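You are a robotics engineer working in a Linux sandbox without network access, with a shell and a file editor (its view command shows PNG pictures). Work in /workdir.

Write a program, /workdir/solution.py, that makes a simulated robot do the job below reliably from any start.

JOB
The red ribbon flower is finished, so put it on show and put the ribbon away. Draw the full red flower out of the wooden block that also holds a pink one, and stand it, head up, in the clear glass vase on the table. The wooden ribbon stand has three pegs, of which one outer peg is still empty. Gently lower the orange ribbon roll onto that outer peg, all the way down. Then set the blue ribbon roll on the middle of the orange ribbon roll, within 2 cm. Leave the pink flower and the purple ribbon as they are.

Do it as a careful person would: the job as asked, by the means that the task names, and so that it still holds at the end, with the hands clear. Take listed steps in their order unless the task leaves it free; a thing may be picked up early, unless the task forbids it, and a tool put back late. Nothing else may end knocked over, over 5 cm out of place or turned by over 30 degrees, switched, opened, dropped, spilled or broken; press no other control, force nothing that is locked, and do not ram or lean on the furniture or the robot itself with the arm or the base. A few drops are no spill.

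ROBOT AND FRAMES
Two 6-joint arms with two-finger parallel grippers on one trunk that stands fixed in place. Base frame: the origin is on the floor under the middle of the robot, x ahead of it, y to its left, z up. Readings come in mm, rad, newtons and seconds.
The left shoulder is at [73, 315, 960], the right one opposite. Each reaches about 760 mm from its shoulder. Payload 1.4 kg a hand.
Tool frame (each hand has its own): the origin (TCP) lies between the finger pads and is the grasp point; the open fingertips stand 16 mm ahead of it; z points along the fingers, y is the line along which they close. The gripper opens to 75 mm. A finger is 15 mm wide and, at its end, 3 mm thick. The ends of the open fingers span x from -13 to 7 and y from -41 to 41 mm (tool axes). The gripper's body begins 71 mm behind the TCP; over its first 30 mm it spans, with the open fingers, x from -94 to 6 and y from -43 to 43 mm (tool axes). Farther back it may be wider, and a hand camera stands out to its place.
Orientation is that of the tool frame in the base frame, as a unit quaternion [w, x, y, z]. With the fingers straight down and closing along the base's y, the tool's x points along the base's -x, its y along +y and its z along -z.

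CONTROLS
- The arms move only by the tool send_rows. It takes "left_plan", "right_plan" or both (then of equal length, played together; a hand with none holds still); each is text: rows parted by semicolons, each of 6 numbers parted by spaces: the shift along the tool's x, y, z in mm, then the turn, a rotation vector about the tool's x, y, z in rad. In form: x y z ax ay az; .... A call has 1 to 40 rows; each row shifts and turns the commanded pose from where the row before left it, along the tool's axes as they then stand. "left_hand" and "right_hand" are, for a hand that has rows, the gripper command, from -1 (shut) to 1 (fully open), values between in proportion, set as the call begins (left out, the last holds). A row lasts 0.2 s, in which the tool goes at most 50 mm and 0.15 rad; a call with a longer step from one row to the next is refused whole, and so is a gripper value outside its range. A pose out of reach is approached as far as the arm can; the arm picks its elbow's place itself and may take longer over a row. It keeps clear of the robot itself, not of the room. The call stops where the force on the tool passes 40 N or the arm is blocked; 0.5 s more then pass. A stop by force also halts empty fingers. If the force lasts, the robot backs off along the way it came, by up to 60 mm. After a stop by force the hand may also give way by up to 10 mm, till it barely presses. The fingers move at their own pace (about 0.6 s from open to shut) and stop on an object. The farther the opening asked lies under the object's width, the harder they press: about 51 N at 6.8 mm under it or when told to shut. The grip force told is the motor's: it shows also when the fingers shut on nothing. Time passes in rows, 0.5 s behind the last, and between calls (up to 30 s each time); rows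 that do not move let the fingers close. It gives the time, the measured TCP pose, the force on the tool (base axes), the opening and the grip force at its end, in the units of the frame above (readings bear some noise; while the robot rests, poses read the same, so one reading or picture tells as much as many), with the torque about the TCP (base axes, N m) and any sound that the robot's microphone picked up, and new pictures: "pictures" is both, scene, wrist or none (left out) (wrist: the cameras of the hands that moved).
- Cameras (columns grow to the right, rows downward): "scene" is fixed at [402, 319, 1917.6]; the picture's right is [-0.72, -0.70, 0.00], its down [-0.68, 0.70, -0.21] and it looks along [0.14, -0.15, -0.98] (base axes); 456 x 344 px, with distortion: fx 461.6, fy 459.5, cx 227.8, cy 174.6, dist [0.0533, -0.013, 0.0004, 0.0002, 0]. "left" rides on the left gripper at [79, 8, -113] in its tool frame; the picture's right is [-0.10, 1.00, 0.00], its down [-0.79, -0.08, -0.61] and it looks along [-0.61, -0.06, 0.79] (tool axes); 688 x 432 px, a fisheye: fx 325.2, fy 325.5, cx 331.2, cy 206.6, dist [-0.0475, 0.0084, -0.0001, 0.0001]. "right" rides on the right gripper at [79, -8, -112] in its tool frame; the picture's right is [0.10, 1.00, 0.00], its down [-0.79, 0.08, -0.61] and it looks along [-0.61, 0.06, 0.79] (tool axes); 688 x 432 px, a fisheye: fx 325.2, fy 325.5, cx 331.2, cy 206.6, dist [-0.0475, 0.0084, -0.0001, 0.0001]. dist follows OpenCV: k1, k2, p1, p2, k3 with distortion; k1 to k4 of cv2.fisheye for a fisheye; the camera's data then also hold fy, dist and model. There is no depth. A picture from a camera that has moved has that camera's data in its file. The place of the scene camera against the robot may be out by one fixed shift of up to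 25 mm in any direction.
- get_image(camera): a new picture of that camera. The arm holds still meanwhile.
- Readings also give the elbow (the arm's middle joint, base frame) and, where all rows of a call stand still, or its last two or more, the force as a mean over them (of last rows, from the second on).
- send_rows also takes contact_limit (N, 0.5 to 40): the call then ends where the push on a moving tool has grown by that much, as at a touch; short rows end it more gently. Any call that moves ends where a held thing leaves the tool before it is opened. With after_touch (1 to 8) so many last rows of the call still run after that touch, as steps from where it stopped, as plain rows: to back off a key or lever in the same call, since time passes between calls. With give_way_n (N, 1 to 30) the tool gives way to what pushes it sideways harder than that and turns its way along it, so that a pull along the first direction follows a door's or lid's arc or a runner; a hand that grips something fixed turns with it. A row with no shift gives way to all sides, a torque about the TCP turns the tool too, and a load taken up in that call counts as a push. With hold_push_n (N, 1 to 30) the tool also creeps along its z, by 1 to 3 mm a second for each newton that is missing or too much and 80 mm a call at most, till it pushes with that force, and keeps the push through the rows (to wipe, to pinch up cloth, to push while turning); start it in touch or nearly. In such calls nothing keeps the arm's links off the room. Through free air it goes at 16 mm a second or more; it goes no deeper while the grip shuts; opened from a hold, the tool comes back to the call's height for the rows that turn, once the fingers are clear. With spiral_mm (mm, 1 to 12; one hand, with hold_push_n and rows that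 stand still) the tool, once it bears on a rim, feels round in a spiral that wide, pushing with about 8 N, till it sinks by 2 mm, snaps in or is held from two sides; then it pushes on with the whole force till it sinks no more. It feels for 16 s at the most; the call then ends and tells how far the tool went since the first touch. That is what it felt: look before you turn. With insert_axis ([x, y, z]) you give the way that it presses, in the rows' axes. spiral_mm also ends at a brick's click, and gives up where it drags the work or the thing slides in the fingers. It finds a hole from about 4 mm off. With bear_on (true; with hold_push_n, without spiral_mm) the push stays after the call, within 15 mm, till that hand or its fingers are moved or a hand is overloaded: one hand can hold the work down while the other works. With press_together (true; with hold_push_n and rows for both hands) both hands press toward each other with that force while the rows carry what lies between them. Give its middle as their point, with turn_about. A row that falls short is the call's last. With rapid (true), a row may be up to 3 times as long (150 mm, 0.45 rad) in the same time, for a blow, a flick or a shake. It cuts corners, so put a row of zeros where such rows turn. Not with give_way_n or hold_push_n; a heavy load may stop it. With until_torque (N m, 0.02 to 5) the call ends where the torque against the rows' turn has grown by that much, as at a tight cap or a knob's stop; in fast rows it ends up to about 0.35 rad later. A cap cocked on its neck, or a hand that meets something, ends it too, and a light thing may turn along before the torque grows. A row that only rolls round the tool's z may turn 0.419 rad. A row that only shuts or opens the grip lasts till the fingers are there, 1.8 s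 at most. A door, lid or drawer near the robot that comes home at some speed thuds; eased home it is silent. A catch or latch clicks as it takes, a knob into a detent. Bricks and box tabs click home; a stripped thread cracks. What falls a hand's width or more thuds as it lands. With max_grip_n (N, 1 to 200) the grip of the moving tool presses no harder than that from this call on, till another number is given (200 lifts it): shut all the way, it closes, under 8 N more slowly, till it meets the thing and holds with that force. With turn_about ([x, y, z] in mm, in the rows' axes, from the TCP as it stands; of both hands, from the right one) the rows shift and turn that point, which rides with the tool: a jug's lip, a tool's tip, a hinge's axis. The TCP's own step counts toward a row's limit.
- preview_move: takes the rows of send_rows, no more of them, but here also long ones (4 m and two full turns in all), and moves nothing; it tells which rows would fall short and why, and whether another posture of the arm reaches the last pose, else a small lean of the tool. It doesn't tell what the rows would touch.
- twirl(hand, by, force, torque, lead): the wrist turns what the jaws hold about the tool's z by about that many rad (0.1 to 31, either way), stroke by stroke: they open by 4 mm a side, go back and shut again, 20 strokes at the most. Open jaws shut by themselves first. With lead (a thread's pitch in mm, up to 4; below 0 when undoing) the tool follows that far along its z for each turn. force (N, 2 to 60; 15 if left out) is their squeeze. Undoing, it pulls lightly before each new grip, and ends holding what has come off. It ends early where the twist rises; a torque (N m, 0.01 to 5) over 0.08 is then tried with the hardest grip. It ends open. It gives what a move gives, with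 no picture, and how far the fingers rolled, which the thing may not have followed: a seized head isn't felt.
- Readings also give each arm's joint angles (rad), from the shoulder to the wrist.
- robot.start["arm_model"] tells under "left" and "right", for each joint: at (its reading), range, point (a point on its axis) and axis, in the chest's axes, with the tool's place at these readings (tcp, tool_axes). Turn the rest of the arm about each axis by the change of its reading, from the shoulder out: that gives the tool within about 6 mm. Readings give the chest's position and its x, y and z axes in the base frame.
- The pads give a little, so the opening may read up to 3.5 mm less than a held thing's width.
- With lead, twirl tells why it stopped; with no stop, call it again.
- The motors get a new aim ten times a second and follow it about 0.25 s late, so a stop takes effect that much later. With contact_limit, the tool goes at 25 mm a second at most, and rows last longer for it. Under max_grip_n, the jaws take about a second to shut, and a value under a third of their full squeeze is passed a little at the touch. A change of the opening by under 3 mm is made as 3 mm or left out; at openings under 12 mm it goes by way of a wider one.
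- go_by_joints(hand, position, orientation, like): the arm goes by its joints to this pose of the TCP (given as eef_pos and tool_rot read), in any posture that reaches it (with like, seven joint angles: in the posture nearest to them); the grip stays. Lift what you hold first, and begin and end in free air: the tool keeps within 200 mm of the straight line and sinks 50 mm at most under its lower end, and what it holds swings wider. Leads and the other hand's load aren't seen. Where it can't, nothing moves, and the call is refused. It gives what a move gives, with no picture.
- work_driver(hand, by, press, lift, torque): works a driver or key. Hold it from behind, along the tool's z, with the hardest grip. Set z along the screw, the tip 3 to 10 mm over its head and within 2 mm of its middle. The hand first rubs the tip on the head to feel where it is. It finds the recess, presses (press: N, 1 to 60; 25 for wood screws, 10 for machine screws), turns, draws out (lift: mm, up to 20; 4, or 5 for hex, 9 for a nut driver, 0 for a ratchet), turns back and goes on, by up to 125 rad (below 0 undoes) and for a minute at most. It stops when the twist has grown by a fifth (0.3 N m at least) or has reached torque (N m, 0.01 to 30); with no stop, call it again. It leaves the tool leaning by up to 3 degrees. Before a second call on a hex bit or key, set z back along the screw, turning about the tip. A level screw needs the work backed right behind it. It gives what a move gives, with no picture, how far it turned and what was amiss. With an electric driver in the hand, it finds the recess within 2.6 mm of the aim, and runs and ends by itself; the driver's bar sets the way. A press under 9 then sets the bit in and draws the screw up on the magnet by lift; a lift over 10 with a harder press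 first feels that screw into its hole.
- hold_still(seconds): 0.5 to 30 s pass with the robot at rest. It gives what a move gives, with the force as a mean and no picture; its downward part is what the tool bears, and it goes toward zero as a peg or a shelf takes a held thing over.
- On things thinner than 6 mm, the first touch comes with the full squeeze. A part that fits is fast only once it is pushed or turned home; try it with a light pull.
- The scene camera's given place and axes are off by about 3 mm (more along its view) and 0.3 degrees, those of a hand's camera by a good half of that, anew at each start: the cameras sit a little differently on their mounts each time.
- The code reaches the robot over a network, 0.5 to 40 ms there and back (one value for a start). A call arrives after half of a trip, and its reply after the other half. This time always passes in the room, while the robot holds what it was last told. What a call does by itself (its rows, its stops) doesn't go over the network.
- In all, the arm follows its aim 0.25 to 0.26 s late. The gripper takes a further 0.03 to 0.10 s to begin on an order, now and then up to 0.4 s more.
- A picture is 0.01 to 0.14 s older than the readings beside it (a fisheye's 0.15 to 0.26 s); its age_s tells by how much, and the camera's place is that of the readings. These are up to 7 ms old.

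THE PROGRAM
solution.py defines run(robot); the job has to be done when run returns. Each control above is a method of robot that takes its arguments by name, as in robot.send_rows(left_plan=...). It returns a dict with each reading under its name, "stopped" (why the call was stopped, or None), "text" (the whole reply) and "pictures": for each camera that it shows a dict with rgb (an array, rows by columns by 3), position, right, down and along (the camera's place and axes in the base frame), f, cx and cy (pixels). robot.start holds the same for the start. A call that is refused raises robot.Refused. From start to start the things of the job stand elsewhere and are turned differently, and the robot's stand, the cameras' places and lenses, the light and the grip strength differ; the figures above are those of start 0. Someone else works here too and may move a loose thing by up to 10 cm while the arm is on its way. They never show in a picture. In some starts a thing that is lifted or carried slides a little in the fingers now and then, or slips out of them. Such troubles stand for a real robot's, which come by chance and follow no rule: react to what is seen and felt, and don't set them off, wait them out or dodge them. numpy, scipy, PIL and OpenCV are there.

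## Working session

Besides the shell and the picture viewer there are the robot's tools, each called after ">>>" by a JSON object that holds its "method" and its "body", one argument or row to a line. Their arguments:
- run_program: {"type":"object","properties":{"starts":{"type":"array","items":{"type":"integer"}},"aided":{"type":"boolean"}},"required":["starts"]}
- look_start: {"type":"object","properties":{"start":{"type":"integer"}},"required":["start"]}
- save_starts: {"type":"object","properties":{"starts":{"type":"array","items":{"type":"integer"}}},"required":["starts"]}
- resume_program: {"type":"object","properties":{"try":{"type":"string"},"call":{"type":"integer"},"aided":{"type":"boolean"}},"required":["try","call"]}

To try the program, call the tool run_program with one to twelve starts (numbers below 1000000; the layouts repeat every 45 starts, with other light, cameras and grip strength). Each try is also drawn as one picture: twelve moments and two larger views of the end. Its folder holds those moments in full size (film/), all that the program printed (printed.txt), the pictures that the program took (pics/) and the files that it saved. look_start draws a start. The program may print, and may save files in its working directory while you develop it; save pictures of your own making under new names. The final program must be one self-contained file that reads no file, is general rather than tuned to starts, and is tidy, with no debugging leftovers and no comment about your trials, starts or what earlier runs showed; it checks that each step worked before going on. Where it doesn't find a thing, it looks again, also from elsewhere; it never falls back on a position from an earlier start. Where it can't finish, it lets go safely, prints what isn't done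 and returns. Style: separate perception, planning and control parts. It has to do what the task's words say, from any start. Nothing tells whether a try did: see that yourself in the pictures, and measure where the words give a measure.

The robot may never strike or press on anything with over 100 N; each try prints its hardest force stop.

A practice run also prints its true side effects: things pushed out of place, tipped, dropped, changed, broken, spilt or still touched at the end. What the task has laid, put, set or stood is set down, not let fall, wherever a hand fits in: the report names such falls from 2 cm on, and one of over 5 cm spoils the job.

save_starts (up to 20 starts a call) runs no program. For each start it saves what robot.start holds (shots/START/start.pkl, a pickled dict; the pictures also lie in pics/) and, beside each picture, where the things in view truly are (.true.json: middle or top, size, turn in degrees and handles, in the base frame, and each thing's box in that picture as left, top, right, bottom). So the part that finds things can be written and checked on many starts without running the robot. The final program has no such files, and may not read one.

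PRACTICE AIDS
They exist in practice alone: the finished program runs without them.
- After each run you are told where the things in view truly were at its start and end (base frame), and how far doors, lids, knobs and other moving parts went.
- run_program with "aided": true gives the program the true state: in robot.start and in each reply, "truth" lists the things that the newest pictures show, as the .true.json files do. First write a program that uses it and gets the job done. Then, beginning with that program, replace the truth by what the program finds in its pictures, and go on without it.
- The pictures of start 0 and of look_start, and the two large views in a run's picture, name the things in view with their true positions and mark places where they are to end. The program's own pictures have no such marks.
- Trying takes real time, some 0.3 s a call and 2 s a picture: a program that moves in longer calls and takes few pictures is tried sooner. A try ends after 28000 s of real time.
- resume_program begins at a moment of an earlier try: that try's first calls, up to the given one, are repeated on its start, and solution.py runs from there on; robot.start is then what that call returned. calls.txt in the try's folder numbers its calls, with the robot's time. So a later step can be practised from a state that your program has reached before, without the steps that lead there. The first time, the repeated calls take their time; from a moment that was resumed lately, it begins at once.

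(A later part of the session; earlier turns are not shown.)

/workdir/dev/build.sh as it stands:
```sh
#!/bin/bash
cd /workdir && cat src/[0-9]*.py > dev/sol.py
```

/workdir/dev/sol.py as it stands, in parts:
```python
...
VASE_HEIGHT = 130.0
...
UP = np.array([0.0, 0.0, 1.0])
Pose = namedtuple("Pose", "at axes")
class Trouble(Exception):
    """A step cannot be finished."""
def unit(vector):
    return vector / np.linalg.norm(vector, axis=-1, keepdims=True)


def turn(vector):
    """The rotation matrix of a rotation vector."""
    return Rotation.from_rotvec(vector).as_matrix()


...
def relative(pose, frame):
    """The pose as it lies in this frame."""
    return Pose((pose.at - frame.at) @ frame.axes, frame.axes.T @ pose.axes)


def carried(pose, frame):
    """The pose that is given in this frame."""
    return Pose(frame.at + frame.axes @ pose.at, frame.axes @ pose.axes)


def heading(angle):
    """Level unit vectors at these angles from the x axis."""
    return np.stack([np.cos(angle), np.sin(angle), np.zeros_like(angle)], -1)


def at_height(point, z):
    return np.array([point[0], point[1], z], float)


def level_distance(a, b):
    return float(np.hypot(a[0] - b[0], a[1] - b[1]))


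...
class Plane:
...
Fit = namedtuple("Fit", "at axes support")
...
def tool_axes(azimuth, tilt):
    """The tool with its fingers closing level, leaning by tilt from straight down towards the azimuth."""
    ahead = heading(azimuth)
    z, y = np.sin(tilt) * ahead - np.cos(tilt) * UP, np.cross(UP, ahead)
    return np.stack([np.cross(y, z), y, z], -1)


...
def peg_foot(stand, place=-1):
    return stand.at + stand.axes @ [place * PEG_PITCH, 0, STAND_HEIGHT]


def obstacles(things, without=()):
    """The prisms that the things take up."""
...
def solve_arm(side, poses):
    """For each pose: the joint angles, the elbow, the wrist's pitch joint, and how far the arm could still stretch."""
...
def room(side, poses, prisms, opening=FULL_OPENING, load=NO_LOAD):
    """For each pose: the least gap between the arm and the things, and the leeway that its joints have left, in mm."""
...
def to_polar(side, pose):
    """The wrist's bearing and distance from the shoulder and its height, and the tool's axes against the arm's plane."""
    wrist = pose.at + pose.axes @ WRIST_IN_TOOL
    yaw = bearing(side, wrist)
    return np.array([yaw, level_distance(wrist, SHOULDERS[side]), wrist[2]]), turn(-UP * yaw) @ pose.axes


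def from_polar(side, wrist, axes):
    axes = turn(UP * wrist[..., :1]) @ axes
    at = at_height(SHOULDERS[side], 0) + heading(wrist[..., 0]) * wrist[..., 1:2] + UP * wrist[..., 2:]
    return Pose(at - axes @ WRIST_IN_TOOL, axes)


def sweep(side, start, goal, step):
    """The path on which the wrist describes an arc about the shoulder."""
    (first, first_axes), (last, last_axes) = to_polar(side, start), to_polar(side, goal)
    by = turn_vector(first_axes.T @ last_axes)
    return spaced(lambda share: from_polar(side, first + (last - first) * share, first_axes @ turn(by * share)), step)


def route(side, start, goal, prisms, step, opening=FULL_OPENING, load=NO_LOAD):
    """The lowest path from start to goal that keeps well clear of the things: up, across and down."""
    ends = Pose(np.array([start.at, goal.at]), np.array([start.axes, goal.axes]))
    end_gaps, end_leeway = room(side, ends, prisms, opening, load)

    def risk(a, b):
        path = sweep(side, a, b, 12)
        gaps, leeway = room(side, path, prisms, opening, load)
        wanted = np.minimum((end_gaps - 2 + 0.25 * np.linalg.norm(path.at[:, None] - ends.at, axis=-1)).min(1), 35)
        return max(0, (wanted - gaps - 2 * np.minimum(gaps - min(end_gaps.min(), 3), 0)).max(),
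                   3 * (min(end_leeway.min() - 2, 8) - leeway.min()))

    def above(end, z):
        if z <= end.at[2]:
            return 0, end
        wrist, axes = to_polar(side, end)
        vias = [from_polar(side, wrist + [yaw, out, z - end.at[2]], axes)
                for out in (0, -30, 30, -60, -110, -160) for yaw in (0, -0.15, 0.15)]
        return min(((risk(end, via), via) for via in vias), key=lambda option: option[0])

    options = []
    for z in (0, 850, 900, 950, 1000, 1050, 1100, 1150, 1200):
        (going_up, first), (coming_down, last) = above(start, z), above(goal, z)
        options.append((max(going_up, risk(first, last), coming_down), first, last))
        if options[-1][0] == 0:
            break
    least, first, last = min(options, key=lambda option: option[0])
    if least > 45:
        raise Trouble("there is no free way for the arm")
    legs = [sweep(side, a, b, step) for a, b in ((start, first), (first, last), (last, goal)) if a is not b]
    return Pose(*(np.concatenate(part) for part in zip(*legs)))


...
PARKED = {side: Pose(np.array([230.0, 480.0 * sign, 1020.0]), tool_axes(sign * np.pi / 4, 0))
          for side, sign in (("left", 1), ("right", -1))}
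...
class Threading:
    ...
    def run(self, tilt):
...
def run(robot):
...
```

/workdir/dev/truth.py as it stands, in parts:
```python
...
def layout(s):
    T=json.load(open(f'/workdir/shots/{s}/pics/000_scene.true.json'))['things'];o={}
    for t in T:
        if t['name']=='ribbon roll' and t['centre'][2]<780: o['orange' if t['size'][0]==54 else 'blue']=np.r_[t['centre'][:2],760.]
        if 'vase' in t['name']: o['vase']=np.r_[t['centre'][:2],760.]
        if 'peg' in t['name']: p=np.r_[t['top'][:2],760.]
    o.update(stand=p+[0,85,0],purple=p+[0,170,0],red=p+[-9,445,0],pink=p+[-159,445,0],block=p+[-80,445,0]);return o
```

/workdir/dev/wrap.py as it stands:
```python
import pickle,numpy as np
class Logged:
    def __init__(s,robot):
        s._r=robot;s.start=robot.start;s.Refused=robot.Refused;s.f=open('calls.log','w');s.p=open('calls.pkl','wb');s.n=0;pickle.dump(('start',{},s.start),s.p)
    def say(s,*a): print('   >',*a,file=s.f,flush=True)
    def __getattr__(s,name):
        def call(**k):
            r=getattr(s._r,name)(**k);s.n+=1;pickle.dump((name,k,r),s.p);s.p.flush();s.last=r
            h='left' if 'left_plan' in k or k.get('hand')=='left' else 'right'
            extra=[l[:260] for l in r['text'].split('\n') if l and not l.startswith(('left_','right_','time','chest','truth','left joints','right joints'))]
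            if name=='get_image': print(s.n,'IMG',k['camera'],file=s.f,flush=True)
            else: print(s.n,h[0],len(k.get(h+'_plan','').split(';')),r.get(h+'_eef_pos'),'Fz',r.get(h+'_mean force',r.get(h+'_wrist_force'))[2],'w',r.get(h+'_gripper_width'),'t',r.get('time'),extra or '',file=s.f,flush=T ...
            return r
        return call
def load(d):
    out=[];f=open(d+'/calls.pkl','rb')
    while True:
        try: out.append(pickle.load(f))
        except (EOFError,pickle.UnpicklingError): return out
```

View /workdir/runs/017_start1/film.png

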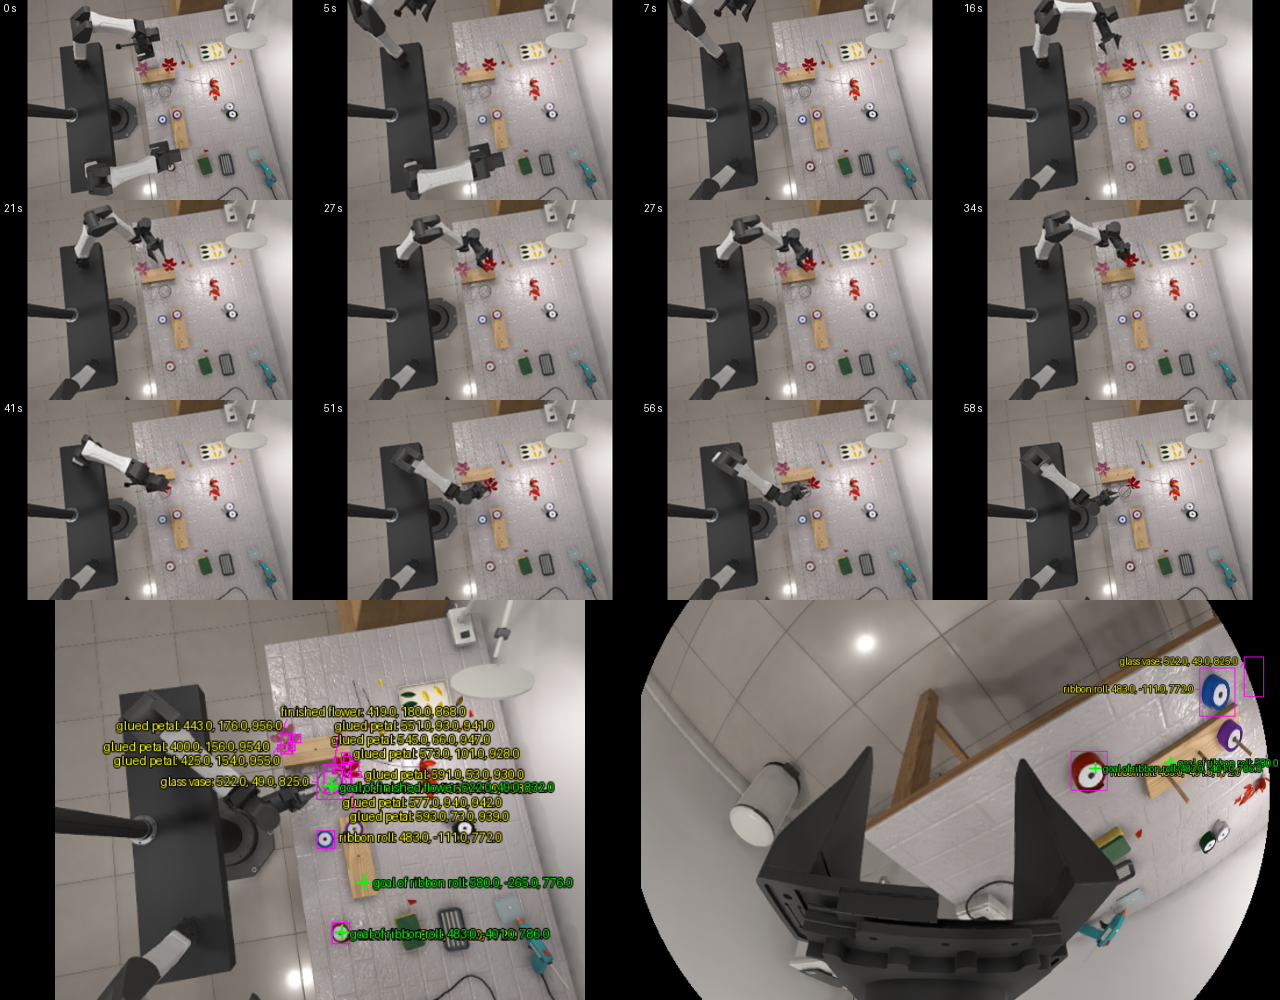

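```bash
cd /workdir && cat dev/truth.py dev/t_plan.py dev/util.py && rm -f dev/standfits.pkl && cat > dev/r1.py <<'E'
import sys; sys.path.insert(0,'/workdir/dev')
from sol import *
import sol
np.set_printoptions(precision=1,suppress=True,linewidth=200)
T=lambda x,y:np.array([x,y,760.])
things=dict(vase=T(523,46),pink=T(425,180),block=Pose(T(500,180),np.eye(3)),red=T(523,46)+heading(np.radians(20.))*55,blue=T(483,-111),orange=T(483,-401),purple=T(580,-95),stand=Pose(T(580,-180),turn(UP*np.pi/2)))
start=Pose(np.array([467,26.3,923.]),tool_axes(np.radians(19),np.radians(80)))
P=obstacles(things)
def one(p): return Pose(p.at[None],p.axes[None])
print(room('left',one(start),P,20),solve_arm('left',one(start)))
print(room('left',one(PARKED['left']),P,20),solve_arm('left',one(PARKED['left'])))
for z in (950,1000,1050,1100,1150):
    w,a=to_polar('left',start); v=from_polar('left',w+[0,0,z-923],a)
    w,a=to_polar('left',PARKED['left']); v2=from_polar('left',w+[0,0,max(0,z-1020)],a)
    for A,B in ((start,v),(v,v2)):
        g,l=room('left',sweep('left',A,B,12),P,20); print(z,g.min().round(),l.min().round(),end=' | ')
    print()
E
python3 dev/r1.py
```

```text
import json,numpy as np
def layout(s):
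    T=json.load(open(f'/workdir/shots/{s}/pics/000_scene.true.json'))['things'];o={}
    for t in T:
        if t['name']=='ribbon roll' and t['centre'][2]<780: o['orange' if t['size'][0]==54 else 'blue']=np.r_[t['centre'][:2],760.]
        if 'vase' in t['name']: o['vase']=np.r_[t['centre'][:2],760.]
        if 'peg' in t['name']: p=np.r_[t['top'][:2],760.]
    o.update(stand=p+[0,85,0],purple=p+[0,170,0],red=p+[-9,445,0],pink=p+[-159,445,0],block=p+[-80,445,0]);return o
from util import *
from truth import layout
def things(s):
    T=layout(s);T['stand']=Pose(T['stand'],turn(UP*np.pi/2));T['block']=Pose(T['block'],np.eye(3));return T
if __name__=='__main__':
  D=np.degrees
  for s in [0,1,6,10,21,22,42]:
    T=things(s);t0=time.time();side=plan_flower(T);a=plan_stem_grip(side,T);b=plan_vase_entry(side,a.tilt-VASE_LEAN,T)
    txt='%2d %s stem %3.0f@%4.0f t%2.0f s%3.0f vase %3.0f@%4.0f'%(s,side[0],a[0],*D(a[1:]),b[0],D(b[1]));T['red']=T['vase']+heading(b[1])*60
    for n in('orange','blue'):
        side,t=plan_roll(n,T);a=plan_roll_grip(side,t,n,T);b=plan_threading(side,t,n,T)
        txt+=' | %s t%2.0f grip %3.0f@%4.0f peg %3.0f@%4.0f'%(side[0],D(t),a[0],D(a[1]),b[0],D(b[1]));del T[n]
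    print(txt,'%.1f'%(time.time()-t0))
import sol,pickle,sys,time,glob
from sol import *
from base import pose,CAL
np.set_printoptions(precision=2,suppress=True,linewidth=170)
def hview(r,h='right',C=None):
    v=View(r['pictures'][h]);p,R=pose(r,h);D=R@(CAL[h] if C is None else C)@R.T;v.axes=D@v.axes;v.origin=p+D@(v.origin-p);return v
def draw(v,items,crop=None,zoom=1):
    im=np.clip(v.rgb[...,::-1]*255,0,255).astype(np.uint8);im=cv2.resize(im,None,fx=zoom,fy=zoom,interpolation=cv2.INTER_CUBIC)
    for fit,outline in items:
        for e in outline((v.origin-fit.at)@fit.axes):
            t,n,ok,vis=trace_edge(v,fit,e,2.5);u=v.project(fit.at+e.points@fit.axes.T)
            for a,b,o in zip(u,t,ok):
                if abs(a).max()<2000: cv2.circle(im,tuple(np.int32(((a+.5)*zoom-.5)*16)),int(8*zoom**.7),(0,255,0) if o and np.linalg.norm(a-b)<1 else (0,255,255) if o else (255,0,255),-1,shift=4)
    if crop is not None:
        c=np.int32(v.project(crop[0])*zoom);w=int(crop[1]*zoom/2);im=cv2.copyMakeBorder(im,2*w,2*w,2*w,2*w,0);im=im[c[1]+w:c[1]+3*w,c[0]+w:c[0]+3*w]
        if im.shape[:2]!=(2*w,2*w): im=np.zeros((2*w,2*w,3),np.uint8)
    return np.ascontiguousarray(im[::-1,::-1])
def mont(ims,cols,out='/workdir/view/a.png'):
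    ims=list(ims)
    while len(ims)%cols: ims.append(ims[0]*0)
    cv2.imwrite(out,np.vstack([np.hstack(ims[i:i+cols]) for i in range(0,len(ims),cols)]))
def lean(f): return np.degrees(f.axes[:2,2])
(array([27.6]), array([68.4])) (array([[-0.9,  0.5,  0.4, -0.4,  1.2, -0.5]]), array([[ 155.8,  180.1, 1187.8]]), array([[ 278.4,   26.6, 1029.6]]), array([171.8]))
(array([110.7]), array([10.1])) (array([[0.8, 0.1, 0. , 1.5, 0. , 0. ]]), array([[  89.1,  330.5, 1223.1]]), array([[ 261.1,  511.1, 1260.4]]), array([104.]))
950 36.0 68.0 | 950 -30.0 10.0 | 
1000 38.0 68.0 | 1000 -20.0 10.0 | 
1050 38.0 68.0 | 1050 7.0 -15.0 | 
1100 38.0 68.0 | 1100 54.0 -60.0 | 
1150 39.0 68.0 | 1150 103.0 -127.0 | 
```

```bash
cd /workdir && python3 - <<'E'
import re
p='src/20_plan.py';s=open(p).read()
old=s[s.index("    def above(end, z):"):s.index("    options = []\n    for z in (0, 850")]
new='''    def above(end, z):
        if z <= end.at[2]:
            return 0, end
        wrist, axes = to_polar(side, end)
        vias = (from_polar(side, wrist + [yaw, out, z - end.at[2] - 150 * tip], turn([0, -tip, 0]) @ axes)
                for tip, out, yaw in product((0, 0.35, 0.7), (0, -30, 30, -60, -110, -160), (0, -0.15, 0.15)))
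        return first_safe((risk(end, via), via) for via in vias)

    def across(z):
        (going_up, first), (coming_down, last) = above(start, z), above(goal, z)
        return max(going_up, risk(first, last), coming_down), first, last

'''
s=s.replace(old,new)
old=s[s.index("    options = []\n    for z in (0, 850"):s.index("    if least > 45:")]
s=s.replace(old,'''    least, first, last = first_safe(across(z) for z in (0, 850, 900, 950, 1000, 1050, 1100, 1150, 1200))
''')
s=s.replace('''def route(side''','''def first_safe(options):
    """The first option whose risk, which it begins with, is nil; else the one with the least."""
    best = (np.inf,)
    for option in options:
        if option[0] < best[0]:
            best = option
        if best[0] == 0:
            break
    return best


def route(side''')
open(p,'w').write(s)
E
cat > dev/fake.py <<'E'
"""kinematic stand-in with perfect perception"""
import sys,time; sys.path.insert(0,'/workdir/dev')
import sol
from sol import *
from truth import layout
import pickle
np.set_printoptions(precision=1,suppress=True,linewidth=200)
START=pickle.load(open('/workdir/shots/0/start.pkl','rb'))
class V: origin=np.zeros(3);axes=np.eye(3)
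class Fake:
    Refused=ValueError
    def __init__(s,seed,jiggle=False):
        T=layout(seed%45);T['stand']=Pose(T['stand'],turn(UP*np.pi/2));T['block']=Pose(T['block'],np.eye(3));s.T=T
        rng=np.random.default_rng(seed)
        if jiggle:
            for _ in range(50):
                n=rng.choice(['vase','orange','blue']);p=T[n]+heading(rng.uniform(0,6.28))*rng.uniform(40,100)
                ok=p[0]>T['stand'].at[0]-195+45
                for pr in obstacles(T,[n]):
                    if np.linalg.norm(np.maximum(np.abs((p-pr.pose.at)@pr.pose.axes[:,:2])-pr.half,0))-pr.radius<38+20 and pr.low==0: ok=False
                if ok: T[n]=p;s.moved=n;break
        s.start=dict(START);s.r=dict(START);s.r['stopped']=None;s.rows=0;s.worst=[];s.held={};s.open={'left':75,'right':75};s.label=''
    def pose(s,h):
        w,x,y,z=s.r[h+'_tool_rot'];return Pose(np.array(s.r[h+'_eef_pos'],float),Rotation.from_quat([x,y,z,w]).as_matrix())
    def send_rows(s,**k):
        h='left' if 'left_plan' in k else 'right';p=s.pose(h);s.r=dict(s.r,text='')
        if h+'_hand' in k:
            o=(k[h+'_hand']+1)/2*75;s.open[h]=o
            if h in s.held and o>5:
                n,rel=s.held.pop(h);q=carried(rel,p)
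                if n=='red': s.T[n]=s.T['vase']+unit(at_height(p.axes[:,2],0))*55
                else: s.T.pop(n,None)
            elif o==0:
                n=min(('red','orange','blue'),key=lambda n:level_distance(s.T[n],p.at) if n in s.T else 1e9)
                s.held[h]=n,relative(Pose(s.T.pop(n),np.eye(3)),p);s.open[h]={'red':1,'orange':54,'blue':55}[n]
            s.r[h+'_gripper_width']=s.open[h]
        for row in k[h+'_plan'].split(';'):
            v=np.array(row.split(),float);s.rows+=1
            assert np.linalg.norm(v[:3])<=50 and np.linalg.norm(v[3:])<=0.15,v
            q=Pose(p.at+p.axes@v[:3],p.axes@turn(v[3:]));one=Pose(q.at[None],q.axes[None])
            T={n:x for n,x in s.T.items() if not(n in('red','orange','blue') and level_distance(x,q.at)<60) and not (n=='vase' and level_distance(x,q.at)<80 and 'red' not in s.T or n=='vase' and level_distance(x,q.at)<80 and level_distance(x,s.T['red'])<70)}
            g,l=room(h,one,obstacles(T,['peg'] if level_distance(peg_foot(s.T['stand']),q.at)<50 else []),s.open[h])
            s.worst.append((g[0],l[0],s.label))
            if l[0]<-9 and s.rows>1: s.r['text']='out of reach';s.oor=s.label;break
            p=q
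        x,y,z,w=Rotation.from_matrix(p.axes).as_quat();s.r[h+'_eef_pos']=p.at;s.r[h+'_tool_rot']=[w,x,y,z];return s.r
    def get_image(s,camera): return {'pictures':{camera:None}}
def go(seed,jiggle):
    f=Fake(seed,jiggle);msgs=[]
    sol.View=lambda p:V();sol.survey=lambda v:dict(f.T)
    def fn(v,g,o,sp):
        if o is sol.rim_outline: return Fit(f.T['vase']+UP*VASE_HEIGHT,np.eye(3),1)
        return Fit(*f.T['block' if o is sol.block_outline else 'stand'],1)
    sol.fit_near=fn;sol.find_stem=lambda v,a,b,sp:(a,b);sol.find_vase=lambda *a:f.T['vase'];sol.find_head=lambda v,n,*a:f.T.get(n)
    sol.find_roll=lambda v,n,*a,**k:f.T.get(n);sol.fit_roll=lambda v,n,g,*a:Fit(g.at,g.axes,1)
    sol.print=lambda *a:msgs.append(' '.join(map(str,a)))
    def ti(s,*a): msgs.append('T:'+f.label+':'+a[0]);Exception.__init__(s,*a)
    sol.Trouble.__init__=ti
    go.f=f;t=time.time();sol.run(f)
    g=min(f.worst);l=min(f.worst[30:] or f.worst,key=lambda w:w[1])
    return '%3d %-6s rows %d cpu %.0f gap %.0f %s leeway %.0f %s %s'%(seed,getattr(f,'moved',''),f.rows,time.time()-t,g[0],g[2],l[1],l[2],msgs or ''),g[0]<3 or l[1]<0 or bool(msgs)
def label(o,n):
    fn=getattr(o,n)
    def g(*a,**k):
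        old=go.f.label;go.f.label=old+'/'+n[:9]
        try: return fn(*a,**k)
        finally: go.f.label=old
    setattr(o,n,g)
for n in 'draw_flower stand_flower locate_stand pick_roll'.split(): label(sol,n)
for n in 'travel park'.split(): label(sol.Table,n)
label(sol.Threading,'run')
def job(a): return go(*a)
if __name__=='__main__':
    from multiprocessing import Pool
    seeds=eval(sys.argv[1]);j=len(sys.argv)>2
    for txt,bad in Pool(2).imap(job,[(s,j) for s in seeds]):
        if bad or len(seeds)<6: print(txt,flush=True)
E
dev/build.sh; time OMP_NUM_THREADS=1 python3 dev/fake.py '[1,11]'
```

```text
  1        rows 506 cpu 6 gap 28 /pick_roll leeway 10 /park/travel 
 11        rows 514 cpu 6 gap 24 /draw_flow leeway 10 /park/travel 
real	0m8.142s
user	0m13.412s
sys	0m0.295s
```

```bash
cd /workdir && time OMP_NUM_THREADS=1 python3 dev/fake.py 'range(45)'
```

```text
  0        rows 562 cpu 9 gap 1 /pick_roll leeway 8 /park/travel 
 10        rows 544 cpu 4 gap 1 /draw_flow leeway 10 /park/travel 
real	2m7.539s
user	4m8.190s
sys	0m0.247s
```

>>> {"method": "run_program", "body": {
  "starts": [1,11],
  "aided": true
}}

```text
start 1: the program ran to its end; ended at 585 s after 547 calls; force stops 0; side effects: roll stand was pushed out of place; roll orange is still touched; roll orange end is still touched; picture: runs/018_start1/film.png
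truly, at the start (base frame, mm): finished flower middle [571.0, 180.0, 868.0], turned -90.0 degrees; glass vase middle [522.0, 49.0, 825.0], turned 7.0 degrees; ribbon roll middle [483.0, -401.0, 772.0], turned -131.0 degrees; third ribbon stand peg top [580.0, -265.0, 776.0], turned -90.0 degrees; ribbon roll middle [483.0, -111.0, 772.0], turned -130.0 degrees; glued petal middle [405.0, 206.0, 954.0], its own corners [[415.0, 203.0, 949.0], [408.0, 218.0, 962.0], [393.0, 211.0, 962.0], [400.0, 196.0, 949.0]], 84% lying open; finished flower middle [421.0, 180.0, 868.0], turned -90.0 degrees; glued petal middle [433.0, 203.0, 955.0], its own corners [[436.0, 192.0, 951.0], [445.0, 205.0, 965.0], [432.0, 215.0, 964.0], [423.0, 202.0, 950.0]], 78% lying open; glued petal middle [416.0, 200.0, 966.0], its own corners [[424.0, 197.0, 959.0], [423.0, 203.0, 979.0], [407.0, 203.0, 978.0], [408.0, 196.0, 958.0]], 42% lying open; glued petal middle [389.0, 183.0, 954.0], its own corners [[396.0, 191.0, 949.0], [381.0, 193.0, 963.0], [379.0, 176.0, 962.0], [395.0, 174.0, 949.0]], 84% lying open; glued petal middle [396.0, 180.0, 965.0], its own corners [[400.0, 188.0, 958.0], [393.0, 188.0, 977.0], [393.0, 172.0, 977.0], [400.0, 172.0, 958.0]], 44% lying open; glued petal middle [436.0, 180.0, 967.0], its own corners [[433.0, 172.0, 959.0], [439.0, 172.0, 979.0], [438.0, 188.0, 979.0], [433.0, 188.0, 959.0]], 37% lying open; glued petal middle [445.0, 176.0, 956.0], its own corners [[437.0, 169.0, 950.0], [452.0, 167.0, 965.0], [454.0, 183.0, 966.0], [440.0, 185.0, 950.0]], 80% lying open; glued petal middle [401.0, 156.0, 954.0], its own corners [[398.0, 166.0, 948.0], [389.0, 154.0, 963.0], [403.0, 144.0, 963.0], [412.0, 158.0, 950.0]], 82% lying open; glued petal middle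 [415.0, 161.0, 966.0], its own corners [[407.0, 164.0, 958.0], [406.0, 158.0, 978.0], [422.0, 157.0, 979.0], [424.0, 163.0, 959.0]], 38% lying open; glued petal middle [426.0, 154.0, 955.0], its own corners [[416.0, 157.0, 950.0], [421.0, 142.0, 964.0], [437.0, 148.0, 965.0], [432.0, 163.0, 951.0]], 81% lying open
truly, at the end (base frame, mm): finished flower middle [536.0, 57.0, 858.0], turned -5.0 degrees; glass vase middle [522.0, 49.0, 825.0], turned 7.0 degrees; ribbon roll middle [578.0, -267.0, 886.0], turned -24.0 degrees; third ribbon stand peg top [643.0, -258.0, 776.0], turned -56.0 degrees; ribbon roll middle [457.0, -114.0, 772.0], turned -123.0 degrees; ribbon stand middle [596.0, -187.0, 807.0], turned -56.0 degrees; ribbon roll middle [550.0, -115.0, 788.0], turned -139.0 degrees; ribbon end middle [460.0, -142.0, 773.0], its own corners [[441.0, -138.0, 760.0], [478.0, -139.0, 761.0], [478.0, -139.0, 785.0], [441.0, -138.0, 785.0]], 15% lying open; ribbon offcut middle [726.0, -348.0, 761.0], its own corners [[710.0, -338.0, 762.0], [716.0, -358.0, 762.0], [740.0, -353.0, 761.0], [738.0, -345.0, 761.0]], 100% lying open; sponge middle [695.0, -430.0, 776.0]; hot glue stick middle [808.0, -445.0, 767.0], turned 0.0 degrees; glued petal middle [592.0, 55.0, 929.0], its own corners [[581.0, 52.0, 929.0], [598.0, 44.0, 938.0], [607.0, 57.0, 931.0], [590.0, 64.0, 922.0]], 85% lying open; hot glue stick middle [822.0, -445.0, 767.0], turned 0.0 degrees; glued petal middle [404.0, 206.0, 954.0], its own corners [[415.0, 203.0, 949.0], [407.0, 218.0, 962.0], [392.0, 211.0, 962.0], [400.0, 196.0, 949.0]], 83% lying open; glue stick tray middle [830.0, -445.0, 768.0], turned -90.0 degrees; glued petal middle [548.0, 64.0, 948.0], its own corners [[551.0, 72.0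, 942.0], [542.0, 68.0, 960.0], [545.0, 58.0, 960.0], [556.0, 61.0, 942.0]], 44% lying open
the orange roll does not go down the peg

start 11: the program ran to its end; ended at 258 s after 219 calls; force stops 0; side effects: roll orange is still touched; roll orange end is still touched; picture: runs/018_start11/film.png
truly, at the start (base frame, mm): finished flower middle [521.0, 330.0, 868.0], turned -90.0 degrees; glass vase middle [465.0, 178.0, 825.0], turned 41.0 degrees; ribbon roll middle [369.0, -235.0, 772.0], turned 64.0 degrees; third ribbon stand peg top [530.0, -115.0, 776.0], turned -90.0 degrees; ribbon roll middle [358.0, -15.0, 772.0], turned -40.0 degrees; ribbon end middle [346.0, -225.0, 773.0], its own corners [[374.0, -207.0, 760.0], [342.0, -257.0, 760.0], [341.0, -257.0, 785.0], [374.0, -207.0, 785.0]], 15% lying open; glued petal middle [355.0, 356.0, 954.0], its own corners [[365.0, 353.0, 949.0], [358.0, 368.0, 962.0], [343.0, 361.0, 962.0], [350.0, 346.0, 949.0]], 84% lying open; glued petal middle [383.0, 353.0, 955.0], its own corners [[386.0, 342.0, 951.0], [395.0, 355.0, 965.0], [382.0, 365.0, 964.0], [373.0, 352.0, 950.0]], 78% lying open; glued petal middle [366.0, 350.0, 966.0], its own corners [[374.0, 347.0, 959.0], [373.0, 353.0, 979.0], [357.0, 353.0, 978.0], [358.0, 346.0, 958.0]], 42% lying open; glued petal middle [339.0, 333.0, 954.0], its own corners [[346.0, 341.0, 949.0], [331.0, 343.0, 963.0], [329.0, 326.0, 962.0], [345.0, 324.0, 949.0]], 84% lying open; finished flower middle [371.0, 330.0, 868.0], turned -90.0 degrees; glued petal middle [346.0, 330.0, 965.0], its own corners [[350.0, 338.0, 958.0], [343.0, 338.0, 977.0], [343.0, 322.0, 977.0], [350.0, 322.0, 958.0]], 44% lying open; glued petal middle [386.0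, 330.0, 967.0], its own corners [[383.0, 322.0, 959.0], [389.0, 322.0, 979.0], [388.0, 338.0, 979.0], [383.0, 338.0, 959.0]], 37% lying open; glued petal middle [395.0, 326.0, 956.0], its own corners [[387.0, 319.0, 950.0], [402.0, 317.0, 965.0], [404.0, 333.0, 966.0], [390.0, 335.0, 950.0]], 80% lying open; glued petal middle [351.0, 306.0, 954.0], its own corners [[348.0, 316.0, 948.0], [339.0, 304.0, 963.0], [353.0, 294.0, 963.0], [362.0, 308.0, 950.0]], 82% lying open; glued petal middle [365.0, 311.0, 966.0], its own corners [[357.0, 314.0, 958.0], [356.0, 308.0, 978.0], [372.0, 307.0, 979.0], [374.0, 313.0, 959.0]], 38% lying open
truly, at the end (base frame, mm): finished flower middle [473.0, 192.0, 858.0], turned 4.0 degrees; glass vase middle [465.0, 179.0, 825.0], turned 41.0 degrees; ribbon roll middle [485.0, -166.0, 902.0], turned 111.0 degrees; third ribbon stand peg top [502.0, -79.0, 776.0], turned -96.0 degrees; ribbon roll middle [358.0, -15.0, 772.0], turned -40.0 degrees; ribbon end middle [462.0, -168.0, 895.0], its own corners [[470.0, -143.0, 890.0], [471.0, -195.0, 876.0], [466.0, -203.0, 899.0], [471.0, -143.0, 914.0]], 30% lying open; glued petal middle [354.0, 356.0, 954.0], its own corners [[365.0, 353.0, 949.0], [358.0, 368.0, 962.0], [343.0, 361.0, 962.0], [350.0, 346.0, 949.0]], 85% lying open; glued petal middle [339.0, 333.0, 954.0], its own corners [[346.0, 341.0, 949.0], [331.0, 343.0, 963.0], [328.0, 326.0, 962.0], [345.0, 324.0, 949.0]], 85% lying open; glued petal middle [366.0, 350.0, 966.0], its own corners [[374.0, 347.0, 959.0], [373.0, 353.0, 979.0], [357.0, 352.0, 978.0], [358.0, 346.0, 958.0]], 42% lying open; glued petal middle [346.0, 330.0, 965.0], its own corners [[350.0, 338.0, 958.0], [343.0, 338.0, 977.0], [343.0, 322.0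, 977.0], [350.0, 322.0, 958.0]], 44% lying open; glued petal middle [383.0, 353.0, 955.0], its own corners [[386.0, 342.0, 951.0], [395.0, 355.0, 965.0], [381.0, 365.0, 964.0], [373.0, 352.0, 950.0]], 78% lying open; ribbon stand middle [512.0, 5.0, 807.0], turned -96.0 degrees; ribbon end middle [386.0, -16.0, 773.0], its own corners [[380.0, -34.0, 760.0], [386.0, 3.0, 760.0], [386.0, 3.0, 785.0], [380.0, -34.0, 785.0]], 18% lying open; glued petal middle [351.0, 306.0, 954.0], its own corners [[348.0, 316.0, 948.0], [339.0, 304.0, 963.0], [353.0, 294.0, 963.0], [362.0, 308.0, 950.0]], 83% lying open; glued petal middle [386.0, 330.0, 967.0], its own corners [[383.0, 322.0, 959.0], [389.0, 322.0, 979.0], [388.0, 338.0, 979.0], [383.0, 338.0, 959.0]], 37% lying open; glued petal middle [365.0, 311.0, 966.0], its own corners [[357.0, 314.0, 958.0], [356.0, 308.0, 978.0], [372.0, 307.0, 979.0], [374.0, 313.0, 959.0]], 39% lying open
the orange roll is not seen well in the fingers
```

```bash
cd /workdir && sed -n '/== locate_stand/,$p' runs/018_start11/calls.log | cut -c1-150 | grep -v IMG | head -120
```

```text
   > == locate_stand orange
56 r 17 [458.7, -134.4, 923.0] Fz 3.5 w 75.0 t 101.7 
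   > fit_near at [531.8 -28.6 757.7] lean [ 0.9 -0.9] yaw 88 sup 0.85
   > == pick_roll orange
58 r 5 [458.6, -134.5, 922.8] Fz 1.57 w 75.0 t 105.1 
59 r 7 [327.2, -243.1, 860.8] Fz 0.4 w 75.0 t 107.0 
   > fit_roll at [ 368.3 -238.3  758.5] lean [-0.1  0.3] yaw 77 sup 0.97
61 r 3 [354.5, -239.1, 838.0] Fz 1.9 w 75.0 t 108.9 
   > fit_roll at [ 369.2 -236.7  758.2] lean [ 0.  -0.1] yaw 77 sup 0.97
63 r 5 [363.8, -238.3, 807.2] Fz 2.7 w 75.0 t 110.6 
   > fit_roll at [ 369.2 -235.7  757.8] lean [ 0. -0.] yaw 78 sup 0.94
65 r 4 [368.4, -237.1, 788.2] Fz 1.5 w 75.0 t 112.2 
   > fit_roll at [ 368.5 -234.4  757.2] lean [0.1 0.2] yaw 80 sup 0.93
67 r 3 [368.3, -234.1, 777.1] Fz 2.4 w 75.0 t 113.5 
68 r 5 [375.9, -179.1, 792.3] Fz 0.39 w 53.8 t 115.7 
69 r 8 [376.1, -170.3, 844.5] Fz -2.2 w 53.8 t 117.8 
   > fit_roll at [ 378.9 -167.1  826.8] lean [ -1.6 -11.2] yaw 89 sup 0.66
   > == come_over_peg
71 r 11 [533.6, -124.9, 873.1] Fz 0.9 w 53.8 t 121.0 
   > fit_near at [538.3 -36.6 756.5] lean [-0.4  0.6] yaw 87 sup 0.74
   > fit_roll at [ 535.5 -125.6  854.7] lean [2.1 1.5] yaw 103 sup 0.70
   > M h 2.5 shift [-2.4  5.4] by [ 1.5 -2.1] lag [0. 0. 0.] held [ 9.1 -1.8 16. ]
   > == enter (0, 0)
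73 r 3 [534.3, -124.2, 873.0] Fz 1.5 w 53.8 t 124.1 
   > fit_near at [535.5 -34.  757.6] lean [ 0.3 -0.1] yaw 87 sup 0.82
   > fit_roll at [ 536.5 -124.8  854.7] lean [1.4 1.9] yaw 103 sup 0.66
   > M h 2.6 shift [-4.7  5.6] by [ 1.9 -1.4] lag [ 2.9 -4.2 -0.1] held [ 8.8 -1.7 16.1]
75 r 3 [532.1, -120.1, 871.2] Fz 2.4 w 53.8 t 125.8 
   > fit_near at [535.7 -34.3 757.4] lean [-0. -0.] yaw 87 sup 0.76
   > fit_roll at [ 534.  -120.5  852.8] lean [1.5 1.9] yaw 103 sup 0.72
   > M h 0.8 shift [-2.5  1.2] by [ 1.9 -1.5] lag [ 5.  -5.2 -1.9] held [ 9.  -1.3 16.1]
77 r 2 [532.0, -120.0, 871.3] Fz 1.5 w 53.8 t 127.3 
   > fit_near at [535.7 -34.1 757.5] lean [ 0. -0.] yaw 87 sup 0.82
   > fit_roll at [ 534.2 -120.3  853. ] lean [1.1 1.8] yaw 103 sup 0.69
   > M h 0.7 shift [-2.5  1.2] by [ 1.8 -1.1] lag [ 7.2 -6.2 -1.8] held [ 8.8 -1.4 16.2]
79 r 2 [531.7, -119.7, 871.3] Fz 2.7 w 53.8 t 128.8 
   > fit_near at [535.5 -34.2 757.7] lean [ 0. -0.] yaw 87 sup 0.82
   > fit_roll at [ 534.  -120.3  853.1] lean [0.6 2.1] yaw 102 sup 0.66
   > M h 0.7 shift [-2.5  1.2] by [ 2.1 -0.6] lag [ 9.2 -7.  -1.9] held [ 8.9 -1.6 16. ]
81 r 2 [531.6, -119.6, 871.3] Fz 1.5 w 53.8 t 130.3 
   > fit_near at [535.9 -33.6 757.3] lean [-0.1 -0. ] yaw 87 sup 0.82
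   > fit_roll at [ 534.1 -119.8  852.9] lean [0.6 2.2] yaw 102 sup 0.67
   > M h 0.9 shift [-2.4  1.2] by [ 2.2 -0.6] lag [10.5 -7.4 -1.8] held [ 8.7 -1.3 16.4]
83 r 2 [531.0, -117.9, 871.2] Fz 2.4 w 53.8 t 131.8 
   > fit_near at [535.3 -33.  757.4] lean [ 0. -0.] yaw 87 sup 0.82
   > fit_roll at [ 533.6 -118.7  852.9] lean [0.1 2.4] yaw 102 sup 0.65
   > M h 0.9 shift [-2.3  0.8] by [ 2.4 -0.1] lag [11.2 -6.3 -1.7] held [ 8.9 -1.7 16.1]
85 r 2 [530.7, -117.7, 871.3] Fz 1.2 w 53.8 t 133.3 
   > fit_near at [535.3 -32.9 757.6] lean [0. 0.] yaw 87 sup 0.82
   > fit_roll at [ 533.6 -118.4  853.1] lean [-0.3  2.3] yaw 102 sup 0.66
   > M h 0.8 shift [-2.3  0.7] by [2.3 0.3] lag [11.4 -6.  -1.4] held [ 8.7 -1.7 16.1]
87 r 2 [528.9, -116.3, 871.1] Fz 1.0 w 53.8 t 134.7 
   > fit_near at [534.7 -32.1 757.5] lean [-0. -0.] yaw 87 sup 0.82
   > fit_roll at [ 531.7 -117.   852.9] lean [-0.3  2.4] yaw 102 sup 0.65
   > M h 0.8 shift [-1.5 -0.1] by [2.4 0.3] lag [11.8 -5.3 -1.7] held [ 8.8 -1.6 16.1]
89 r 2 [527.7, -115.2, 871.0] Fz -0.2 w 53.8 t 136.2 
   > fit_near at [534.2 -31.6 757.7] lean [ 0. -0.] yaw 87 sup 0.81
   > fit_roll at [ 530.7 -115.8  853. ] lean [-0.4  2.3] yaw 102 sup 0.65
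   > M h 0.6 shift [-1.  -0.7] by [2.3 0.4] lag [11.9 -4.1 -1.7] held [ 8.6 -1.6 16. ]
91 r 2 [527.5, -115.3, 871.1] Fz 1.0 w 53.8 t 137.7 
   > fit_near at [534.  -31.7 757.6] lean [0. 0.] yaw 87 sup 0.81
   > fit_roll at [ 530.4 -115.9  852.9] lean [-0.6  2.2] yaw 102 sup 0.65
   > M h 0.6 shift [-1.  -0.7] by [2.2 0.6] lag [12.4 -3.5 -1.6] held [ 8.7 -1.6 16.1]
93 r 2 [527.2, -115.4, 871.1] Fz 0.3 w 53.8 t 139.1 
   > fit_near at [533.8 -31.9 757.5] lean [0. 0.] yaw 87 sup 0.81
   > fit_roll at [ 530.2 -116.   852.8] lean [-0.8  2.2] yaw 102 sup 0.65
   > M h 0.6 shift [-1.  -0.7] by [2.2 0.8] lag [12.6 -2.9 -1.6] held [ 8.9 -1.6 16.3]
95 r 2 [523.3, -116.5, 869.0] Fz 1.0 w 53.8 t 140.6 
   > fit_near at [533.4 -32.4 757.8] lean [0. 0.] yaw 87 sup 0.80
   > fit_roll at [ 526.3 -117.4  850.8] lean [-0.3  2.4] yaw 102 sup 0.68
   > M h -1.7 shift [2.  0.2] by [2.4 0.3] lag [ 9.5 -3.4 -3.7] held [ 8.7 -1.9 16.2]
97 r 2 [523.2, -116.4, 868.8] Fz 0.2 w 53.8 t 142.1 
   > fit_near at [533.5 -32.3 757.5] lean [-0. -0.] yaw 86 sup 0.80
   > fit_roll at [ 526.2 -117.3  850.5] lean [-0.3  2.4] yaw 102 sup 0.67
   > M h -1.7 shift [2.  0.1] by [2.4 0.3] lag [ 7.6 -3.4 -2.3] held [ 8.7 -1.9 16.2]
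99 r 2 [523.2, -116.4, 868.6] Fz 1.0 w 53.8 t 143.5 
   > fit_near at [533.4 -32.5 757.3] lean [0.1 0. ] yaw 86 sup 0.78
   > fit_roll at [ 526.2 -117.4  850.3] lean [-0.4  2.3] yaw 102 sup 0.69
   > M h -1.8 shift [2.  0.1] by [2.3 0.4] lag [ 5.7 -3.6 -0.9] held [ 8.8 -2.  16.2]
101 r 2 [523.5, -116.5, 867.1] Fz -0.8 w 53.8 t 145.1 
   > fit_near at [533.3 -32.3 757.2] lean [-0.1 -0. ] yaw 86 sup 0.76
   > fit_roll at [ 526.  -117.1  848.5] lean [-0.1  2.4] yaw 102 sup 0.69
   > M h -3.4 shift [ 1.8 -0.1] by [2.4 0.1] lag [ 4.2 -3.8 -0.8] held [ 9.1 -1.4 16.4]
103 r 2 [524.6, -115.9, 864.8] Fz -0.3 w 53.8 t 146.6 
   > fit_near at [533.3 -32.3 757.5] lean [-0.  0.] yaw 86 sup 0.73
   > fit_roll at [ 527.2 -116.4  846.6] lean [0.1 2.3] yaw 102 sup 0.68
   > M h -5.6 shift [ 0.8 -0.6] by [ 2.3 -0.1] lag [ 3.7 -3.  -1.6] held [ 8.8 -1.4 16.1]
   > == slide_down (0, 0)
105 r 6 [519.5, -84.8, 863.9] Fz -0.2 w 53.8 t 148.8 ["stopped in row 6 (right hand): the force on the tool changed by as much as was asked; the comma
   > fit_near at [533.6 -45.6 745.9] lean [-13.2   1.3] yaw 85 sup 0.27
   > fit_roll at [522.2 -83.4 845.6] lean [-0.1 -3.1] yaw 106 sup 0.69
   > M h -6.6 shift [  5.8 -33.6] by [-3.1  0.1] lag [0. 0. 0.] held [ 8.8 -1.5 16.3]
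107 r 11 [512.4, -70.2, 865.4] Fz -0.4 w 53.8 t 150.4 ["stopped in row 3 (right hand): the force on the tool changed by as much as was asked; the comm
   > fit_near at [511.9 -48.9 766.8] lean [11.2  5. ] yaw 79 sup 0.20
   > fit_roll at [514.3 -68.7 847.3] lean [ 1.1 -5.4] yaw 107 sup 0.65
   > M h -4.9 shift [ 13.6 -48.3] by [-5.4 -1.1] lag [-5.7 11.6  1.2] held [ 9.3 -1.8 15.7]
109 r 14 [515.0, -81.0, 862.2] Fz 0.0 w 53.8 t 154.2 ["stopped in row 13 (right hand): the force on the tool changed by as much as was asked; the comm
   > fit_near at [513.5 -58.1 768.3] lean [11.8  4.6] yaw 83 sup 0.20
   > fit_roll at [517.1 -78.9 844.2] lean [ 1.1 -5.9] yaw 110 sup 0.70
   > M h -8.0 shift [ 10.8 -38.2] by [-5.9 -1.1] lag [0. 0. 0.] held [ 8.9 -1.6 15.9]
111 r 12 [506.3, -81.0, 858.8] Fz 0.4 w 53.8 t 156.6 ["stopped in row 7 (right hand): the force on the tool changed by as much as was asked; the comma
   > fit_near at [505.7 -60.3 767.9] lean [11.9  3.6] yaw 81 sup 0.20
   > fit_roll at [507.6 -78.9 840.6] lean [ 3.1 -6.1] yaw 111 sup 0.71
   > M h -11.6 shift [ 20.4 -38.1] by [-6.1 -3.1] lag [-8.7  0.  -3.4] held [ 9.2 -1.6 15.8]
   > == lift_off
113 r 7 [500.9, -83.5, 890.9] Fz -2.2 w 53.8 t 159.1 
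   > fit_near at [503.7 -79.2 758.6] lean [ 0.  -0.3] yaw 81 sup 0.66
   > fit_roll at [501.6 -81.7 872.6] lean [ 5.  -4.8] yaw 112 sup 0.67
   > M h 19.3 shift [-11.3 -82.2] by [-4.8 -5. ] lag [0. 0. 0.] held [ 9.1 -1.6 15.9]
   > == enter (1.3, 0)
115 r 16 [489.9, -150.8, 893.8] Fz -0.6 w 53.8 t 164.7 
   > fit_near at [507.5 -80.8 757.1] lean [-0.5 -0.6] yaw 81 sup 0.54
   > fit_roll at [ 491.8 -150.2  875.2] lean [ 2.1 -1.1] yaw 112 sup 0.71
   > M h 24.3 shift [  1.1 -16.1] by [-1.1 -2.1] lag [-1.8  5.9  2.9] held [ 9.1 -1.8 16.2]
117 r 4 [488.3, -164.9, 893.1] Fz -0.7 w 53.8 t 166.6 
   > fit_near at [506.5 -82.1 756.9] lean [-0.7 -1.8] yaw 81 sup 0.47
   > fit_roll at [ 490.4 -164.9  875.1] lean [1.5 1.6] yaw 112 sup 0.71
   > M h 26.2 shift [ 1.  -5.4] by [ 1.6 -1.5] lag [-5.3  5.5  2.1] held [ 8.7 -1.6 15.9]
119 r 2 [489.8, -168.3, 893.3] Fz -0.3 w 53.8 t 168.1 
   > fit_near at [506.  -87.4 753.4] lean [1. 2.] yaw 81 sup 0.56
```

```bash
cd /workdir && cat > dev/q.py <<'E'
import sys; sys.path.insert(0,'/workdir/dev')
from wrap import load
import numpy as np
C=load('/workdir/runs/'+sys.argv[1])
for n in eval(sys.argv[2]):
    name,k,r=C[n]
    if name=='get_image': continue
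    h='left' if 'left_plan' in k else 'right'
    print(n,{a:(b[:200] if isinstance(b,str) else b) for a,b in k.items()})
    print('  ',r[h+'_eef_pos'],r[h+'_tool_rot'],r[h+'_joint angles'],'F',r[h+'_wrist_force'],r[h+'_wrist_torque'],r['stopped'])
    if len(sys.argv)>3: print(r['text'][:1500])
E
python3 dev/q.py 018_start11 '[65,67,68,69,71,103,105,107]'; python3 dev/q.py 018_start11 '[68]' t
```

```text
65 {'right_plan': '2.400 0.400 6.100 0.000 -0.001 -0.001;2.300 0.400 6.000 0.001 -0.001 -0.001;2.400 0.500 6.100 0.000 -0.001 -0.001;0 0 0 0 0 0'}
   [368.4, -237.1, 788.2] [0.306, -0.089, 0.947, 0.037] [0.192, 0.192, 0.0, 2.606, -0.283, 1.557, 0.01] F [-0.4, -1.9, 1.5] [0.04, 0.06, 0.02] None
67 {'right_plan': '3.200 1.200 4.200 -0.003 0.002 -0.002;3.200 1.300 4.200 -0.003 0.002 -0.001;0 0 0 0 0 0'}
   [368.3, -234.1, 777.1] [0.304, -0.09, 0.948, 0.037] [0.204, 0.244, 0.0, 2.611, -0.339, 1.562, 0.016] F [-0.4, -0.4, 2.4] [0.01, 0.05, 0.07] None
68 {'right_plan': '0 0 0 0 0 0;0 0 0 0 0 0;0 0 0 0 0 0;0 0 0 0 0 0;0 0 0 0 0 0', 'max_grip_n': 45, 'right_hand': -1.0}
   [375.9, -179.1, 792.3] [0.33, -0.132, 0.923, 0.146] [0.262, 0.248, 0.0, 2.595, -0.417, 1.372, 0.052] F [0.5, 15.0, -0.7] [-0.08, -0.06, 0.07] None
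69 {'right_plan': '-5.100 1.400 -5.800 -0.000 -0.000 -0.000;-5.100 1.500 -5.800 -0.000 -0.000 -0.000;-5.100 1.400 -5.800 -0.000 -0.000 -0.000;-5.100 1.400 -5.800 -0.000 -0.000 -0.000;-5.100 1.500 -5.900 -0.000 -0.000 -0'}
   [376.1, -170.3, 844.5] [0.324, -0.126, 0.925, 0.154] [0.283, 0.051, 0.0, 2.508, -0.131, 1.374, 0.087] F [0.9, 12.2, -2.2] [0.06, -0.1, 0.09] None
71 {'right_plan': '-22.200 6.200 -25.300 -0.000 0.000 -0.000;-22.200 6.300 -25.300 -0.000 0.000 -0.000;-22.200 6.200 -25.300 -0.000 0.000 -0.000;-24.500 -0.000 21.800 -0.011 0.027 -0.063;-25.200 -1.300 21.200 -0.010 0.0'}
   [533.6, -124.9, 873.1] [0.27, -0.274, 0.919, 0.089] [0.321, 0.621, 0.0, 1.494, 0.469, 1.415, -0.213] F [0.3, 8.4, 0.9] [0.12, 0.02, 0.09] None
103 {'right_plan': '-0.200 -1.000 2.000 -0.000 -0.000 -0.000;0 0 0 0 0 0'}
   [524.6, -115.9, 864.8] [0.281, -0.269, 0.918, 0.077] [0.358, 0.593, 0.0, 1.58, 0.386, 1.463, -0.182] F [-4.2, 6.5, -0.3] [-0.05, -0.14, 0.0] None
105 {'right_plan': '1.400 -0.200 2.200 -0.003 -0.002 0.002;1.400 -0.200 2.200 -0.002 -0.003 0.001;1.300 -0.200 2.200 -0.003 -0.002 0.002;1.400 -0.200 2.200 -0.003 -0.003 0.002;1.400 -0.200 2.200 -0.002 -0.002 0.001;0 0 0', 'contact_limit': 6}
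   [519.5, -84.8, 863.9] [0.292, -0.289, 0.902, 0.129] [0.386, 0.602, 0.0, 1.593, 0.325, 1.367, -0.169] F [-3.8, 4.0, -0.2] [-0.07, -0.17, 0.01] stopped in row 6 (right hand): the force on the tool changed by as much as was asked; the commanded pose now lies on the row's line, as far along as the tool got
107 {'right_plan': '1.600 -2.200 0.300 0.002 0.002 -0.001;1.500 -2.200 0.300 0.002 0.001 -0.001;1.600 -2.200 0.200 0.001 0.002 -0.002;1.600 -2.200 0.300 0.002 0.002 -0.001;1.600 -2.200 0.300 0.002 0.001 -0.001;1.500 -2.2', 'contact_limit': 6}
   [512.4, -70.2, 865.4] [0.288, -0.297, 0.897, 0.156] [0.401, 0.602, 0.0, 1.593, 0.323, 1.318, -0.159] F [-2.4, 2.3, -0.4] [-0.02, 0.0, 0.01] stopped in row 3 (right hand): the force on the tool changed by as much as was asked; the commanded pose now lies on the row's line, as far along as the tool got
68 {'right_plan': '0 0 0 0 0 0;0 0 0 0 0 0;0 0 0 0 0 0;0 0 0 0 0 0;0 0 0 0 0 0', 'max_grip_n': 45, 'right_hand': -1.0}
   [375.9, -179.1, 792.3] [0.33, -0.132, 0.923, 0.146] [0.262, 0.248, 0.0, 2.595, -0.417, 1.372, 0.052] F [0.5, 15.0, -0.7] [-0.08, -0.06, 0.07] None
time: 115.7
left_eef_pos: [230.7, 481.9, 1022.8]
left_tool_rot: [-0.01, -0.391, 0.92, 0.013]
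left_wrist_force: [-0.8, -1.5, 2.0]
left_mean force: [-0.17, -0.36, 0.87]
left_wrist_torque: [-0.02, -0.02, 0.0]
left_gripper_width: 20.2
left_grasp_force: 0.1
left_joint angles: [-0.798, 0.098, 0.0, 1.555, 1.496, 1.602, 0.007]
left_elbow: [92.1, 333.0, 1223.1]
right_eef_pos: [375.9, -179.1, 792.3]
right_tool_rot: [0.33, -0.132, 0.923, 0.146]
right_wrist_force: [0.5, 15.0, -0.7]
right_mean force: [-0.12, 8.81, 0.39]
right_wrist_torque: [-0.08, -0.06, 0.07]
right_gripper_width: 53.8
right_grasp_force: 40.6
right_joint angles: [0.262, 0.248, 0.0, 2.595, -0.417, 1.372, 0.052]
right_elbow: [142.1, -278.2, 1216.0]
right joints allow a turn about the tool's z of: [2.094, -2.094]
chest position: [-0.0, 0.5, 960.1]
chest axes: [[1.0, 0.0, 0.0], [0.0, 1.0, -0.0003], [0.0, 0.0003, 1.0]]
```

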